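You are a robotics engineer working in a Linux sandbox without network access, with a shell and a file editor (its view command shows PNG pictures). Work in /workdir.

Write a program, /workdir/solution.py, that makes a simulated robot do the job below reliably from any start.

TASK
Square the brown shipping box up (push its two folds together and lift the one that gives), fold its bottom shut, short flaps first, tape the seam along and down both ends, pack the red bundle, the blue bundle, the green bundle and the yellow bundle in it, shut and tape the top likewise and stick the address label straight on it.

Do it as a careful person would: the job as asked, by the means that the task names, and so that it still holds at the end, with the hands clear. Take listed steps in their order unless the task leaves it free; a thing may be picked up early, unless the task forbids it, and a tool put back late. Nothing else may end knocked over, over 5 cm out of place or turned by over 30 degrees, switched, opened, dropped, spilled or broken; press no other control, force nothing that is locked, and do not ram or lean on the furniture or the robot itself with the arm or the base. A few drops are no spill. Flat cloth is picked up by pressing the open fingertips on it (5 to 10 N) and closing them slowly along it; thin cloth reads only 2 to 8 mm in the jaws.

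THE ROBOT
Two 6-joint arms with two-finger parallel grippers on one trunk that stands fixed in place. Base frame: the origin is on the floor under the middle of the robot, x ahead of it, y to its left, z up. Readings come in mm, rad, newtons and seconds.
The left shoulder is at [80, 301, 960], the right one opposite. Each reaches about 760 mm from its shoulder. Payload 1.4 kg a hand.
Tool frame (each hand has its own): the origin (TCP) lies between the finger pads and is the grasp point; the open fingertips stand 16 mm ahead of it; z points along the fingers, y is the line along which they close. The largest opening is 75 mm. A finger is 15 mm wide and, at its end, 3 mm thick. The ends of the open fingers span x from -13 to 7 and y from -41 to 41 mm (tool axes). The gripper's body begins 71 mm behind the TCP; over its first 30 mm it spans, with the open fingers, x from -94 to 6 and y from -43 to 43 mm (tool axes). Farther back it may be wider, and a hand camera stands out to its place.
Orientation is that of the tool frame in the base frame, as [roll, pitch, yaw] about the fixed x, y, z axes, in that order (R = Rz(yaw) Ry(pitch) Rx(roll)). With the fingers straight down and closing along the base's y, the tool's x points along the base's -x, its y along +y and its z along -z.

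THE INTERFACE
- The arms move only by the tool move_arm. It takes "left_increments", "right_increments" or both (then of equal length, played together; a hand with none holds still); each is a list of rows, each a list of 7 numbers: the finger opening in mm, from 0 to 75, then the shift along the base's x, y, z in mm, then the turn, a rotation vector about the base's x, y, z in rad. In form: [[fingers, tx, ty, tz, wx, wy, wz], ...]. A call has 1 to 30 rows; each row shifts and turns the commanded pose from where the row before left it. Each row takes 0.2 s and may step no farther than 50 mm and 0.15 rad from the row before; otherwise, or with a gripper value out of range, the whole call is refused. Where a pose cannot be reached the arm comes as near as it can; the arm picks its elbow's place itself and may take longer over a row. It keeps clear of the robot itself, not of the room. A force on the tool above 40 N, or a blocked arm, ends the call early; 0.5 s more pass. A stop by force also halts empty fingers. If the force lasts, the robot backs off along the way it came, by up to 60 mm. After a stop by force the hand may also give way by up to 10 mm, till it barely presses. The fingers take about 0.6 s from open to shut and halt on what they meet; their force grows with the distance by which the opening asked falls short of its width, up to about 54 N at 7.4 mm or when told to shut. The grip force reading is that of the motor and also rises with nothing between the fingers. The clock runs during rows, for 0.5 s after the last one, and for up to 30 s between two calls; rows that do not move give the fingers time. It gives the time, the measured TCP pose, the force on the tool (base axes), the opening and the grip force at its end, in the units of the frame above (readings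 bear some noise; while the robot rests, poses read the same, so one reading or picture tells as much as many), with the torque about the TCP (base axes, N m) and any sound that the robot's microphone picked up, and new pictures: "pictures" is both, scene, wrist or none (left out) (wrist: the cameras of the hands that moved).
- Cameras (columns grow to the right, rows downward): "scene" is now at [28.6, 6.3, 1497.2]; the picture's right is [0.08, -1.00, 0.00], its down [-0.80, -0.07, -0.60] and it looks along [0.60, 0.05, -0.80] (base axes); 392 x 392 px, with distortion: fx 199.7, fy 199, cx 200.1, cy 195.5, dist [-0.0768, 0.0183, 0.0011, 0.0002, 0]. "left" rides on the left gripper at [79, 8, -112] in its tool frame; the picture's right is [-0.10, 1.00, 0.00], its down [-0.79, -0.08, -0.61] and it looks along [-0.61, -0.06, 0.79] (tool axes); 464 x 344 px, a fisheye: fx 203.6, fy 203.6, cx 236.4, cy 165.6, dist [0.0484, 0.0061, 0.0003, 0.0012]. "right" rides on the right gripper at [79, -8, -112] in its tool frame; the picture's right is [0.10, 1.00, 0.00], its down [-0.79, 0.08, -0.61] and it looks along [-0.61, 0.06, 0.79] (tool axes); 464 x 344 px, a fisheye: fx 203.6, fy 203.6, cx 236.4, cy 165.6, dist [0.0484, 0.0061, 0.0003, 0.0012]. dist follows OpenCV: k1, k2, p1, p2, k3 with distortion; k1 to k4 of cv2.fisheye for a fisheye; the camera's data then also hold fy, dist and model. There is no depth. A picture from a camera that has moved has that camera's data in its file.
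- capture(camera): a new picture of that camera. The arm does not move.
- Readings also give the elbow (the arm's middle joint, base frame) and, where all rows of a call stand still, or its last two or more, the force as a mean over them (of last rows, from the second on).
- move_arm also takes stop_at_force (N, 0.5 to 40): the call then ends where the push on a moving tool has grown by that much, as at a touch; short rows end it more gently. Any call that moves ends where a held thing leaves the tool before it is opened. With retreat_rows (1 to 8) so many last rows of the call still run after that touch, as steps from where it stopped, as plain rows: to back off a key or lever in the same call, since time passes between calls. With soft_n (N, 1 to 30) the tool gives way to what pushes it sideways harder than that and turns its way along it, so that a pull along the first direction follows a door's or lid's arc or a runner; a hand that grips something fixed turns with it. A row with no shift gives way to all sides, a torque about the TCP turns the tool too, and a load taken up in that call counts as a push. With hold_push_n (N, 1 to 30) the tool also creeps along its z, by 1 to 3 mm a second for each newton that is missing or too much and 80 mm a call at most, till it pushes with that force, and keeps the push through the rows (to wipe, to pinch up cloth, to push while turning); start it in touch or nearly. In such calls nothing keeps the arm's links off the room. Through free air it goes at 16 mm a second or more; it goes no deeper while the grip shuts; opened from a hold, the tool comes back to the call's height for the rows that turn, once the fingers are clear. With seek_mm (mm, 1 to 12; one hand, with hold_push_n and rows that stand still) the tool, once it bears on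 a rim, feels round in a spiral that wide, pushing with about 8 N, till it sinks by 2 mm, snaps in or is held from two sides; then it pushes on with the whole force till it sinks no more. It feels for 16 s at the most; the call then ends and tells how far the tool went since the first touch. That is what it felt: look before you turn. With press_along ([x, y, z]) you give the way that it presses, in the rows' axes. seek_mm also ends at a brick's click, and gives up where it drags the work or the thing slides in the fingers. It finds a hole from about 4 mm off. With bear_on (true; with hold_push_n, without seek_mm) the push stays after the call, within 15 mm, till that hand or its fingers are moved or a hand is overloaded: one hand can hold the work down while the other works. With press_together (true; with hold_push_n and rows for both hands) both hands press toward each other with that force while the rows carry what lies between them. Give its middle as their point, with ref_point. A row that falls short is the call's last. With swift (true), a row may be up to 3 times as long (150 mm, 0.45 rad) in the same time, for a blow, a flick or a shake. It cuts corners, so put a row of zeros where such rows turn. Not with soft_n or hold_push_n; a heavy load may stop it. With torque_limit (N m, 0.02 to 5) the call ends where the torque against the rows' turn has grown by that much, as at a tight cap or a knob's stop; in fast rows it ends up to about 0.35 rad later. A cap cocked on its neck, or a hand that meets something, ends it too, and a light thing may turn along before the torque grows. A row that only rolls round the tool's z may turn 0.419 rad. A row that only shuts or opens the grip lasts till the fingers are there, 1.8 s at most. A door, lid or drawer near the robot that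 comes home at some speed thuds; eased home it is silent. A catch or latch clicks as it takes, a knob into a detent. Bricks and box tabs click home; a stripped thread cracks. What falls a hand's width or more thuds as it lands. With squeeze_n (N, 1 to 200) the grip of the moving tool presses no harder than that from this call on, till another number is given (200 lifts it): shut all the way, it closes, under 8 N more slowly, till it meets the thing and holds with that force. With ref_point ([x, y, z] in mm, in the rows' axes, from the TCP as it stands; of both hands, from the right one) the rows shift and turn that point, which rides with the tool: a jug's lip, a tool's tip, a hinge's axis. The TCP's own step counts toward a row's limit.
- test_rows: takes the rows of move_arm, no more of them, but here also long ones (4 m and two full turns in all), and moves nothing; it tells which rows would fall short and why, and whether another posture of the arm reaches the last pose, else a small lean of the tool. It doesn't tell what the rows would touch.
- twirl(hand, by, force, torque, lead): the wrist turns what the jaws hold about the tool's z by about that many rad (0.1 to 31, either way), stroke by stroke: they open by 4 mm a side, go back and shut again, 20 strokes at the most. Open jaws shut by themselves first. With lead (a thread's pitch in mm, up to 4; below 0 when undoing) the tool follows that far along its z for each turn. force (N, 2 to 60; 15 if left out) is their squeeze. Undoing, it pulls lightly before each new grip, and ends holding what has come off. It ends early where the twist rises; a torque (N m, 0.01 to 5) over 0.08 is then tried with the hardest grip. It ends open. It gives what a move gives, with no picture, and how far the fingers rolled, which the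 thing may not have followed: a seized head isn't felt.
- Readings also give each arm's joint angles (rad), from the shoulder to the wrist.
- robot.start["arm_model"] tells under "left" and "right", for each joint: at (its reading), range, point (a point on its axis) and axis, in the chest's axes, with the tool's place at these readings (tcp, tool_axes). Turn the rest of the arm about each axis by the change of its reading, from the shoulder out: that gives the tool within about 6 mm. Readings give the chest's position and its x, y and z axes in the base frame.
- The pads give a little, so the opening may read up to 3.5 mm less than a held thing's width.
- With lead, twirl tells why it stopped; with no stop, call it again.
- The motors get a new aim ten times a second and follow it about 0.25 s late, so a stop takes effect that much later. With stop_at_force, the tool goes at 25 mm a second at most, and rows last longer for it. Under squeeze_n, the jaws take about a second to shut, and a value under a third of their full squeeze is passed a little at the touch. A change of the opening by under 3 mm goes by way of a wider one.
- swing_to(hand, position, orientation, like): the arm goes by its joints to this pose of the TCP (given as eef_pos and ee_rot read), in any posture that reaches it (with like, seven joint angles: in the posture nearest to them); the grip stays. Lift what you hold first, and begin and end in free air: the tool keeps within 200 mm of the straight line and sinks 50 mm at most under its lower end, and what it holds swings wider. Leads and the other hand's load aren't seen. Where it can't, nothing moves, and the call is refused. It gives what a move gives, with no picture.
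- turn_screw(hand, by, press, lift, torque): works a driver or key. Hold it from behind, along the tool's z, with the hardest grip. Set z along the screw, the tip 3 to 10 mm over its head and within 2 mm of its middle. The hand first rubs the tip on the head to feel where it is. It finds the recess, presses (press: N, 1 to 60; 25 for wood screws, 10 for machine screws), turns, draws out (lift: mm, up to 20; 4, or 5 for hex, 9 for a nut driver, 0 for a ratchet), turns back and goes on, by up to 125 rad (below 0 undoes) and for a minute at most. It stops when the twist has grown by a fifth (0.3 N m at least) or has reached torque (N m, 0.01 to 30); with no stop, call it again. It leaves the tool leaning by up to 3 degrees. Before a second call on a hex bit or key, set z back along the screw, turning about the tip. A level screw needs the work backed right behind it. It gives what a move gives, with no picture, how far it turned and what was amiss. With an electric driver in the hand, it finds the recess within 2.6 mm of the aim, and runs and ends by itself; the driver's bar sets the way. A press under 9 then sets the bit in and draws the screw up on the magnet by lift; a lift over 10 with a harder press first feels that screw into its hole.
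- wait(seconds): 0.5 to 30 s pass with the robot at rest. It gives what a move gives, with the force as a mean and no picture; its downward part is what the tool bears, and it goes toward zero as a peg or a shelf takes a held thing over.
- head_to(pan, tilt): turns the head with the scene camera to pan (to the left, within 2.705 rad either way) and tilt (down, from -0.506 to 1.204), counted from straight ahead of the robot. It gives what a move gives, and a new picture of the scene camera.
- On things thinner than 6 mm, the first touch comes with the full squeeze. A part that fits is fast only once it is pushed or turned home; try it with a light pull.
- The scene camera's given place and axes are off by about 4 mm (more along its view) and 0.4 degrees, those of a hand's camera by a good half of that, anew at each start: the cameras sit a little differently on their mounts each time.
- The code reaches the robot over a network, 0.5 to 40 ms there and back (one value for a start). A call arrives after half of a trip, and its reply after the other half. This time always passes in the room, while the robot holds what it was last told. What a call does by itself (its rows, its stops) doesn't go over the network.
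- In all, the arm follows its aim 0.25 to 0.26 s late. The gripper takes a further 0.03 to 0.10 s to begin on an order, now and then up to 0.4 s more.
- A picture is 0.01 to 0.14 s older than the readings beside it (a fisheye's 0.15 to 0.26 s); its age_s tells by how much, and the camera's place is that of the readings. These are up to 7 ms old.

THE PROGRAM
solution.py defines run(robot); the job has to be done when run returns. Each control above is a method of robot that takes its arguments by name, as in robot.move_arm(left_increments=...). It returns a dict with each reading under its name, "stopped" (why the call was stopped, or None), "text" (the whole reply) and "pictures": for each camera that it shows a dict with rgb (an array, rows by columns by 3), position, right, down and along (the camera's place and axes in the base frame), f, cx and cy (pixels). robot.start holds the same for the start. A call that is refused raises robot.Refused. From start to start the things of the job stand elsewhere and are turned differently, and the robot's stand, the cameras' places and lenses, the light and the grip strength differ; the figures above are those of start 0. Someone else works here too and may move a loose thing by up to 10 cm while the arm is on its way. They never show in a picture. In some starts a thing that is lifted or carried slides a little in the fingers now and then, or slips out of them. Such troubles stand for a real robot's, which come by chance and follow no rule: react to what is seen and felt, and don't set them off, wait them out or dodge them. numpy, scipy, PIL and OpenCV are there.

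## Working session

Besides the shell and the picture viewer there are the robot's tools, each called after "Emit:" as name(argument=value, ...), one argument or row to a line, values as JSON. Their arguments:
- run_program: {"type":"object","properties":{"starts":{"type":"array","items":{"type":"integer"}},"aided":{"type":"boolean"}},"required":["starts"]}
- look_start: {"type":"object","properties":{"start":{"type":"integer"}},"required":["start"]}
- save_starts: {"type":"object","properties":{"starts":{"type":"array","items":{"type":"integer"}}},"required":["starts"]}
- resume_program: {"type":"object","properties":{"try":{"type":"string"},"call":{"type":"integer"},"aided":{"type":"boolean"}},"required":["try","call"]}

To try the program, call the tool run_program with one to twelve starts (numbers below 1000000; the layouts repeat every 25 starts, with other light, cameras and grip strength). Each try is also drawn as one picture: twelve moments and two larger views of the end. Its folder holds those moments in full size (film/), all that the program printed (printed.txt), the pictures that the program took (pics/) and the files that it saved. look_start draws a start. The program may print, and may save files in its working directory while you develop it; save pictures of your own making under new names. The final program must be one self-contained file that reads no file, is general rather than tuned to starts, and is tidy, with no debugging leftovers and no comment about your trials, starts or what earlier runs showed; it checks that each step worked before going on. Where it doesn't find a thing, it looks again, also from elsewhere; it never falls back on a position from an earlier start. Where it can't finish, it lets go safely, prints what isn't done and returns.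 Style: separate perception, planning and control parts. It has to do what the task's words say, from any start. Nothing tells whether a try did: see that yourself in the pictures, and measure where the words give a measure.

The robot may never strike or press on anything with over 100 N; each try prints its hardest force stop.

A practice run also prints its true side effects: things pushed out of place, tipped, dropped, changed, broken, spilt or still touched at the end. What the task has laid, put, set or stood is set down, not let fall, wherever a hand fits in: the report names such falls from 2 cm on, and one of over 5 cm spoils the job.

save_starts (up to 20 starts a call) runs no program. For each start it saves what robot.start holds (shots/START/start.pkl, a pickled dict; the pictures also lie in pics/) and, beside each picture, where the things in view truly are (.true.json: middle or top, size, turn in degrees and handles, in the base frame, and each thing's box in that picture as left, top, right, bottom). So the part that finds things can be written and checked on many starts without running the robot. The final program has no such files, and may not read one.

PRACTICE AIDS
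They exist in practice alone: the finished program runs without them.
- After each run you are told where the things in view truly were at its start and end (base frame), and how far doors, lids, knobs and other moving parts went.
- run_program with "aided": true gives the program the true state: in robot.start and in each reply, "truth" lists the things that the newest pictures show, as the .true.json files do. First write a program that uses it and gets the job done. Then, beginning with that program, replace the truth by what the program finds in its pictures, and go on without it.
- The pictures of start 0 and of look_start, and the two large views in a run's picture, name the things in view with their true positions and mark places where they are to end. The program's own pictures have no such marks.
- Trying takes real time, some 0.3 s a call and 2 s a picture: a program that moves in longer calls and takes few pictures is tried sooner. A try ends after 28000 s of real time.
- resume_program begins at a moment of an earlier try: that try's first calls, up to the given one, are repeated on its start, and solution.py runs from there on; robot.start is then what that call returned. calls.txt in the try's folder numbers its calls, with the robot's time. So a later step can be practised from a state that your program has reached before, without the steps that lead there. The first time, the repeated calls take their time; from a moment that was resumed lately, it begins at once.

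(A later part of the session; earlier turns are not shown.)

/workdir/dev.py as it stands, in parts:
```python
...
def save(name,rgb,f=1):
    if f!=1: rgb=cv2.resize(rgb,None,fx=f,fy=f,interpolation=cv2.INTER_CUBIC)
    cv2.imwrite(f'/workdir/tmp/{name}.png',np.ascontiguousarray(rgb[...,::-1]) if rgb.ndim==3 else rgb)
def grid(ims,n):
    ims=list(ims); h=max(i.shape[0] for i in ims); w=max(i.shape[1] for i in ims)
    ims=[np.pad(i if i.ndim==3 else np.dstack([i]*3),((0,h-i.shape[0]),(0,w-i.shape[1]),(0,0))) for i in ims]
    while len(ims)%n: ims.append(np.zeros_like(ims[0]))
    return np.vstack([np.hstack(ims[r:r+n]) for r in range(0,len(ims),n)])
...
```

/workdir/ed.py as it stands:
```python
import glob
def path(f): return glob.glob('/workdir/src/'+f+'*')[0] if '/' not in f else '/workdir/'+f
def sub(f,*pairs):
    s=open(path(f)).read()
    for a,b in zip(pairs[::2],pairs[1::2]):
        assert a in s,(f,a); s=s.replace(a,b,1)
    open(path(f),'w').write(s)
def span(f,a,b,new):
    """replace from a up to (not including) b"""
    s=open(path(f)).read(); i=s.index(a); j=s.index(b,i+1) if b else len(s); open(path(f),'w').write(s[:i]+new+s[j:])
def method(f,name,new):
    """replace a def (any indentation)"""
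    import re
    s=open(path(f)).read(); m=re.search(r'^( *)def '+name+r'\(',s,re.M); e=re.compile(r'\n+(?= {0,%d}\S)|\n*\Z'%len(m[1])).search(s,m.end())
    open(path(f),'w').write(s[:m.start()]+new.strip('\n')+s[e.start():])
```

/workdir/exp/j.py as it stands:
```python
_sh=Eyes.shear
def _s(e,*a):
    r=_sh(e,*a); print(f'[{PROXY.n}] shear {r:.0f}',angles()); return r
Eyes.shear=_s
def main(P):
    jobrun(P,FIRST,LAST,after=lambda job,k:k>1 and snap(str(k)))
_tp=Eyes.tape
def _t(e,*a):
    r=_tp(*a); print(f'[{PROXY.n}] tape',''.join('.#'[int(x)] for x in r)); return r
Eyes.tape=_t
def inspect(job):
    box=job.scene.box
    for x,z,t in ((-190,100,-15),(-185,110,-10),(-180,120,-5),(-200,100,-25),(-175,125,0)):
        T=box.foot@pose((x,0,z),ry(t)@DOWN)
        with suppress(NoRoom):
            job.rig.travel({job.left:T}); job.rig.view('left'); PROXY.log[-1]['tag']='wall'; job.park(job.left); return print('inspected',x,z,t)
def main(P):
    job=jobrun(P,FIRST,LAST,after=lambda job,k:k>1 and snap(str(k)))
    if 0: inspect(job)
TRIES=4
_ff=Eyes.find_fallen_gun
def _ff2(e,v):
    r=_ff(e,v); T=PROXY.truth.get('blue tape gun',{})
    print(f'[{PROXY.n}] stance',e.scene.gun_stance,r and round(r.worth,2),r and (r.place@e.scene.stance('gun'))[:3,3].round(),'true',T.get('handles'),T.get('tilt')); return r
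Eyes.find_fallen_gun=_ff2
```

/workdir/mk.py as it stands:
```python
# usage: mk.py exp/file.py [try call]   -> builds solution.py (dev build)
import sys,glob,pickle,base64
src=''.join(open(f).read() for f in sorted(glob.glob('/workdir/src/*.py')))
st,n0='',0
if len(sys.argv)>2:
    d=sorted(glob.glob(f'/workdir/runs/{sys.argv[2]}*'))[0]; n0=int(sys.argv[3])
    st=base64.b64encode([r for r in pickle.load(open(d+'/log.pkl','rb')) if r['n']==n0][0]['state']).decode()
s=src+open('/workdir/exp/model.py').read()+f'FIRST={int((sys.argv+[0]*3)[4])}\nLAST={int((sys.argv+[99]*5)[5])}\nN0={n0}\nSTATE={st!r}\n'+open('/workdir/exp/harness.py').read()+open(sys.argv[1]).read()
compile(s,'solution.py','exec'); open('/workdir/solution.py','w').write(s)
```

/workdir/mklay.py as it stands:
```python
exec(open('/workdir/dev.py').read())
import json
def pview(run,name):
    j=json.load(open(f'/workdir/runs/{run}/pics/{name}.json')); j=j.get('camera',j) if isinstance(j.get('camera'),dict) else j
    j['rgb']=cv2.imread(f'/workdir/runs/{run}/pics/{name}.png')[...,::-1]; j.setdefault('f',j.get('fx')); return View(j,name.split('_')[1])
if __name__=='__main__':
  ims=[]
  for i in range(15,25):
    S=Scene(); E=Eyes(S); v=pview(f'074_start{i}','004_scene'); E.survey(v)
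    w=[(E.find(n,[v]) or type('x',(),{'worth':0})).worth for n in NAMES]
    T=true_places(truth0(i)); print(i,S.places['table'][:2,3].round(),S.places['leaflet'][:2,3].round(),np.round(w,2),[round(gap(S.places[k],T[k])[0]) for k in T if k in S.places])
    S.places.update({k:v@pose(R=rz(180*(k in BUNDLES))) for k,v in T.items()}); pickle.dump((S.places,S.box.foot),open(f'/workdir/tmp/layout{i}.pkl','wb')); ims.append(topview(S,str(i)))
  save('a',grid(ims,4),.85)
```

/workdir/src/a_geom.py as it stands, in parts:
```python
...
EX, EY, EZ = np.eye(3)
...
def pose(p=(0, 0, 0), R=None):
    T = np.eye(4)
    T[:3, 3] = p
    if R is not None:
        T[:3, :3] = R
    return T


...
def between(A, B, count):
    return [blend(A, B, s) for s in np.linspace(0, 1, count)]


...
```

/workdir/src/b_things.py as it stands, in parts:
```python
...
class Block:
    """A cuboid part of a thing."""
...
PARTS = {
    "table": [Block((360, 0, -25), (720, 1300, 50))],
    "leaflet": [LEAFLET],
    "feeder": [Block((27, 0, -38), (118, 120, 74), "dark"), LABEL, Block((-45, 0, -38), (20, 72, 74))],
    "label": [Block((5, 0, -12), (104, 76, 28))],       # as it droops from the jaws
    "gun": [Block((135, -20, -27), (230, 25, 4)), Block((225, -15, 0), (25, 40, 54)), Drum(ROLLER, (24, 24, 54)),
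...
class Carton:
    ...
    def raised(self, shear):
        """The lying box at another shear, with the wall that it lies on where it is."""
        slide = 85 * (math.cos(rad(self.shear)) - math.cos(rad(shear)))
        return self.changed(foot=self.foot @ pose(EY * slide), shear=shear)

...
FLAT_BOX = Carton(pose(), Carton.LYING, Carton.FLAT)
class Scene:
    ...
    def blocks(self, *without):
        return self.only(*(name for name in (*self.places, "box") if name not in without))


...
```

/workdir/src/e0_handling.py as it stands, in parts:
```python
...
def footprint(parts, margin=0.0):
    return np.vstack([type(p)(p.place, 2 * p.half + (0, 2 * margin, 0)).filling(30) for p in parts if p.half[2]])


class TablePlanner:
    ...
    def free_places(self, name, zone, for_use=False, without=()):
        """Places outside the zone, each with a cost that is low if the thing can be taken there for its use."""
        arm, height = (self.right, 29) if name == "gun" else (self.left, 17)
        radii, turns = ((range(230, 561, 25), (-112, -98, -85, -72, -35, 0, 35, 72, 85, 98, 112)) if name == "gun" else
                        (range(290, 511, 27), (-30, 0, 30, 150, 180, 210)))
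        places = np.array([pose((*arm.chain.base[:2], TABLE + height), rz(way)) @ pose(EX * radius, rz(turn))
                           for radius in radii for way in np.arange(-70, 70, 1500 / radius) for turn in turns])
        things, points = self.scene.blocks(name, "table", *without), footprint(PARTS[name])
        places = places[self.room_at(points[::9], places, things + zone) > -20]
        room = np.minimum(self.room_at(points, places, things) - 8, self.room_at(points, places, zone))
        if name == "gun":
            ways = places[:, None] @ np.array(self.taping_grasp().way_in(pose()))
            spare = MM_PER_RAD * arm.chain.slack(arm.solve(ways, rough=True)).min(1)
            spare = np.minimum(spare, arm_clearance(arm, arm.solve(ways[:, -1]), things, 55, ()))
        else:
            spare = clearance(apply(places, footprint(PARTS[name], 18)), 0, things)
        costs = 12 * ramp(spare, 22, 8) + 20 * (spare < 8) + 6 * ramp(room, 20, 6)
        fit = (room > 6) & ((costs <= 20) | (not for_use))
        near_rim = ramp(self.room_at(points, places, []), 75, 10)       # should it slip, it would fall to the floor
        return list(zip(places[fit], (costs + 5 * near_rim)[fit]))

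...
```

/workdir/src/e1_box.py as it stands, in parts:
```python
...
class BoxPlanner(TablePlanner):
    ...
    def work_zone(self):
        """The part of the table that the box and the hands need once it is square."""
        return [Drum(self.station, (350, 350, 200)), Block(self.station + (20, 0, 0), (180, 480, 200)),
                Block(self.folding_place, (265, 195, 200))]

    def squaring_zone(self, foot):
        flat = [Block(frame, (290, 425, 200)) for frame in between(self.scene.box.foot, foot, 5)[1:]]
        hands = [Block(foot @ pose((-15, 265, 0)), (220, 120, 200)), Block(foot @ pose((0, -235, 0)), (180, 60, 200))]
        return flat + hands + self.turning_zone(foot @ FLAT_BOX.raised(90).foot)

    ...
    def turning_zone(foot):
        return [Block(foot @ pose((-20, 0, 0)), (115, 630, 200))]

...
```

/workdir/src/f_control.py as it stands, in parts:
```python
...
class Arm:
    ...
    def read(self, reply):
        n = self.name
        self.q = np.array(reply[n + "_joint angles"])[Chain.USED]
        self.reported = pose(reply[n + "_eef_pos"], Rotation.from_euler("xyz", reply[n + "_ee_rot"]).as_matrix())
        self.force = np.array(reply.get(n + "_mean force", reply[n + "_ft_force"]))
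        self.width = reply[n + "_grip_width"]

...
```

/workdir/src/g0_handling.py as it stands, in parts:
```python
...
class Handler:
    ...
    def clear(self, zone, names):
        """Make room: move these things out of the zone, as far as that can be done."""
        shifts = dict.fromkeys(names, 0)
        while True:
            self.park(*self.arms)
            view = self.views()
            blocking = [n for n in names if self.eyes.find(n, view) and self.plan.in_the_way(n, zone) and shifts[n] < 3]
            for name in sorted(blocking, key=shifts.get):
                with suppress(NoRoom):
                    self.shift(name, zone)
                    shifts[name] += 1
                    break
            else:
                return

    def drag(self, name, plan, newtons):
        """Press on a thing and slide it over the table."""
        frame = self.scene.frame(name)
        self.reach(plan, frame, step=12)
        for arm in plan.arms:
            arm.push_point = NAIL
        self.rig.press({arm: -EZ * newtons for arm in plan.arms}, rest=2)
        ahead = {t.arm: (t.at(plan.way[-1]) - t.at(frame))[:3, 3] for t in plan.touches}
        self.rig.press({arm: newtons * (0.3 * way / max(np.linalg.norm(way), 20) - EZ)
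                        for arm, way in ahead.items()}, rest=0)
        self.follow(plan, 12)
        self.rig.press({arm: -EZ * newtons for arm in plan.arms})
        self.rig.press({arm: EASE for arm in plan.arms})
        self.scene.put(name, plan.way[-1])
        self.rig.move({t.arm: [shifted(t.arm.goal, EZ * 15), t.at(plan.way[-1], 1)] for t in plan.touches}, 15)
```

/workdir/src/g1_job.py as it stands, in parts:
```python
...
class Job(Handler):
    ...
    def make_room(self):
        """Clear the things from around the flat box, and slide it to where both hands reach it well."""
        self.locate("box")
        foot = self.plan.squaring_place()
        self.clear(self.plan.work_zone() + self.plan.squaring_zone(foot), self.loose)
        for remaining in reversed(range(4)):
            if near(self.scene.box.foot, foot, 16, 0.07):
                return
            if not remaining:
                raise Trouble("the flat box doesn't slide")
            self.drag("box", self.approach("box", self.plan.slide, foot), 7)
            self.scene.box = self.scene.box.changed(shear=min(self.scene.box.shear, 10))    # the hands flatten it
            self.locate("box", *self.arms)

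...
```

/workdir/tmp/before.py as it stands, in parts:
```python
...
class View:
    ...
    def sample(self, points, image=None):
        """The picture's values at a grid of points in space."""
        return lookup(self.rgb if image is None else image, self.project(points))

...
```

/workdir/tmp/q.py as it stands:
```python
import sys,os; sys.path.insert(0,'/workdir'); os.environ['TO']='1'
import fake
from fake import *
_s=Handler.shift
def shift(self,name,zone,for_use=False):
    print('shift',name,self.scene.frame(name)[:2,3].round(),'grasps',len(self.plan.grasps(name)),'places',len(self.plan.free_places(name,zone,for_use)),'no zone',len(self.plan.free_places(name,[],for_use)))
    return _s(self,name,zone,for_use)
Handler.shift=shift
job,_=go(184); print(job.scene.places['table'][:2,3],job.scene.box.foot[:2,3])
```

```bash
cd /workdir && python3 - <<'E'
exec(open('ed.py').read())
method('e1','squaring_zone','''
    def squaring_zones(self, foot):
        """What should be free for squaring the box up there and going on, and then what at least has to be."""
        flat = [Block(frame, (290, 425, 200)) for frame in between(self.scene.box.foot, foot, 5)[1:]]
        hands = [Block(foot @ pose((-15, 265, 0)), (220, 120, 200)), Block(foot @ pose((0, -235, 0)), (180, 60, 200))]
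        later = self.work_zone() + self.turning_zone(foot @ FLAT_BOX.raised(90).foot)
        return flat + hands + later, flat + hands, flat
''')
sub('g1','''        self.clear(self.plan.work_zone() + self.plan.squaring_zone(foot), self.loose)
''','''        for zone in self.plan.squaring_zones(foot):
            if self.clear(zone, self.loose):
                break
''')
sub('g0','''"""Make room: move these things out of the zone, as far as that can be done."""''','''"""Move these things out of the zone, as far as that can be done. Tell whether it is free."""''',
'''            else:
                return

    def drag''','''            else:
                return not blocking

    def drag''')
E
python3 tmp/q.py; python3 fake.py 184 13; (python3 fake.py $(seq 200 259) > tmp/f3.txt 2>&1 &); python3 mk.py exp/j.py
```

```text
shift red [500. 271.] grasps 8 places 22 no zone 232
shift blue [410. 435.] grasps 8 places 54 no zone 354
shift green [534. 154.] grasps 8 places 0 no zone 350
shift green [534. 154.] grasps 8 places 28 no zone 350
184/0 ok p:red p:blu p:gre d:box  t=75 cpu=16
[ 260. -100.] [440. -20.]
13/0 ok p:gun d:box p:gun p:red p:blu p:gre p:gre p:yel p:yel p:gun p:gun  t=739 cpu=79
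184/0 ok p:red p:blu p:gre d:box p:gun p:gun p:gun p:gre p:red p:blu p:gre p:yel p:gun p:gun {'smooth536.smooth:apart': -4} t=787 cpu=108
```

```bash
cd /workdir && cat > tmp/mkr.py <<'E'
import sys; sys.argv=['x']; __name__='m'
exec(open('/workdir/mklay.py').read())
runs={}
for d in sorted(glob.glob('/workdir/runs/0[678]*_start*')):
    if os.path.exists(d+'/pics/004_scene.png'): runs[int(d.split('start')[1])%25]=d.split('/')[-1]
ims=[]
for i in range(25):
    if i not in runs: continue
    v=pview(runs[i],'004_scene')
    Y,X=np.meshgrid(np.arange(780,-780,-5.),np.arange(1050,150,-5.))
    im=np.ascontiguousarray(v.sample(np.dstack([X,Y,X*0+745]))).astype(np.uint8)
    for s in(1,-1): cv2.circle(im,(int((780-300*s)/5),int((1050-60)/5)),int(560/5),(0,255,255))
    cv2.putText(im,str(i),(4,14),0,.5,(255,255,0)); ims.append(im)
save('a',grid(ims,5))
E
python3 tmp/mkr.py
```

```text
(no output)
```

View /workdir/tmp/a.png

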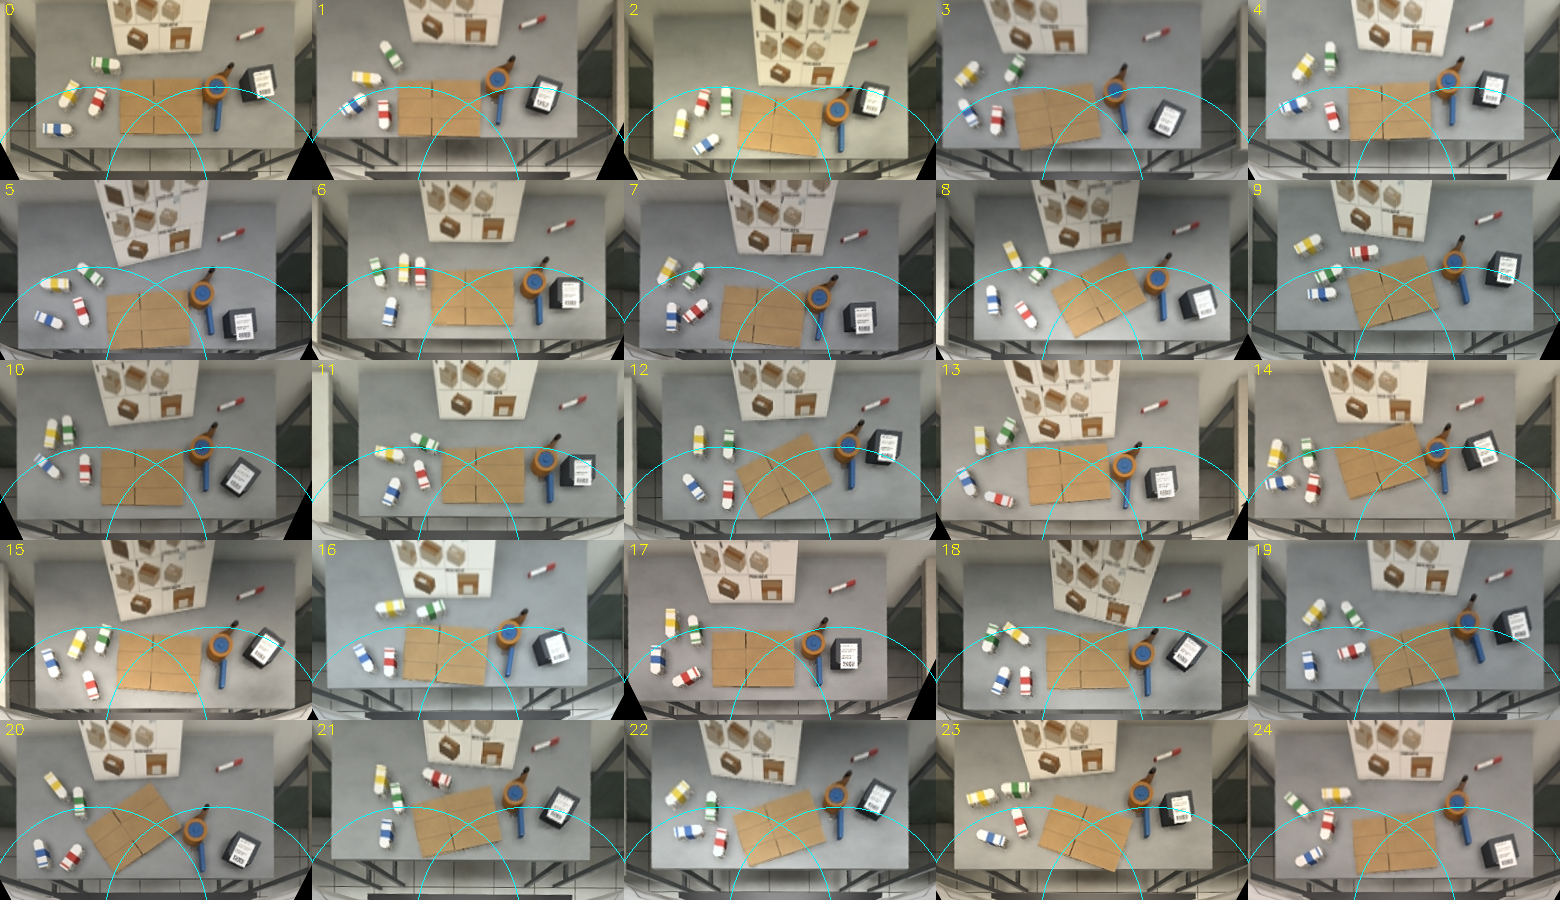

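```bash
cd /workdir && python3 - <<'E'
exec(open('ed.py').read())
sub('e0','''        things, points = self.scene.blocks(name, "table", *without), footprint(PARTS[name])
        places = places[''','''        back = Block(self.scene.places["table"] @ pose(EX * 620), (200, 1300, 200))     # other things may lie there
        things, points = [back, *self.scene.blocks(name, "table", *without)], footprint(PARTS[name])
        places = places[''')
E
awk 'length>120' src/*.py; python3 mk.py exp/j.py; TO=1 python3 fake.py 5
```

```text
5/0 ok p:gun p:red p:gre d:box  t=76 cpu=13
```

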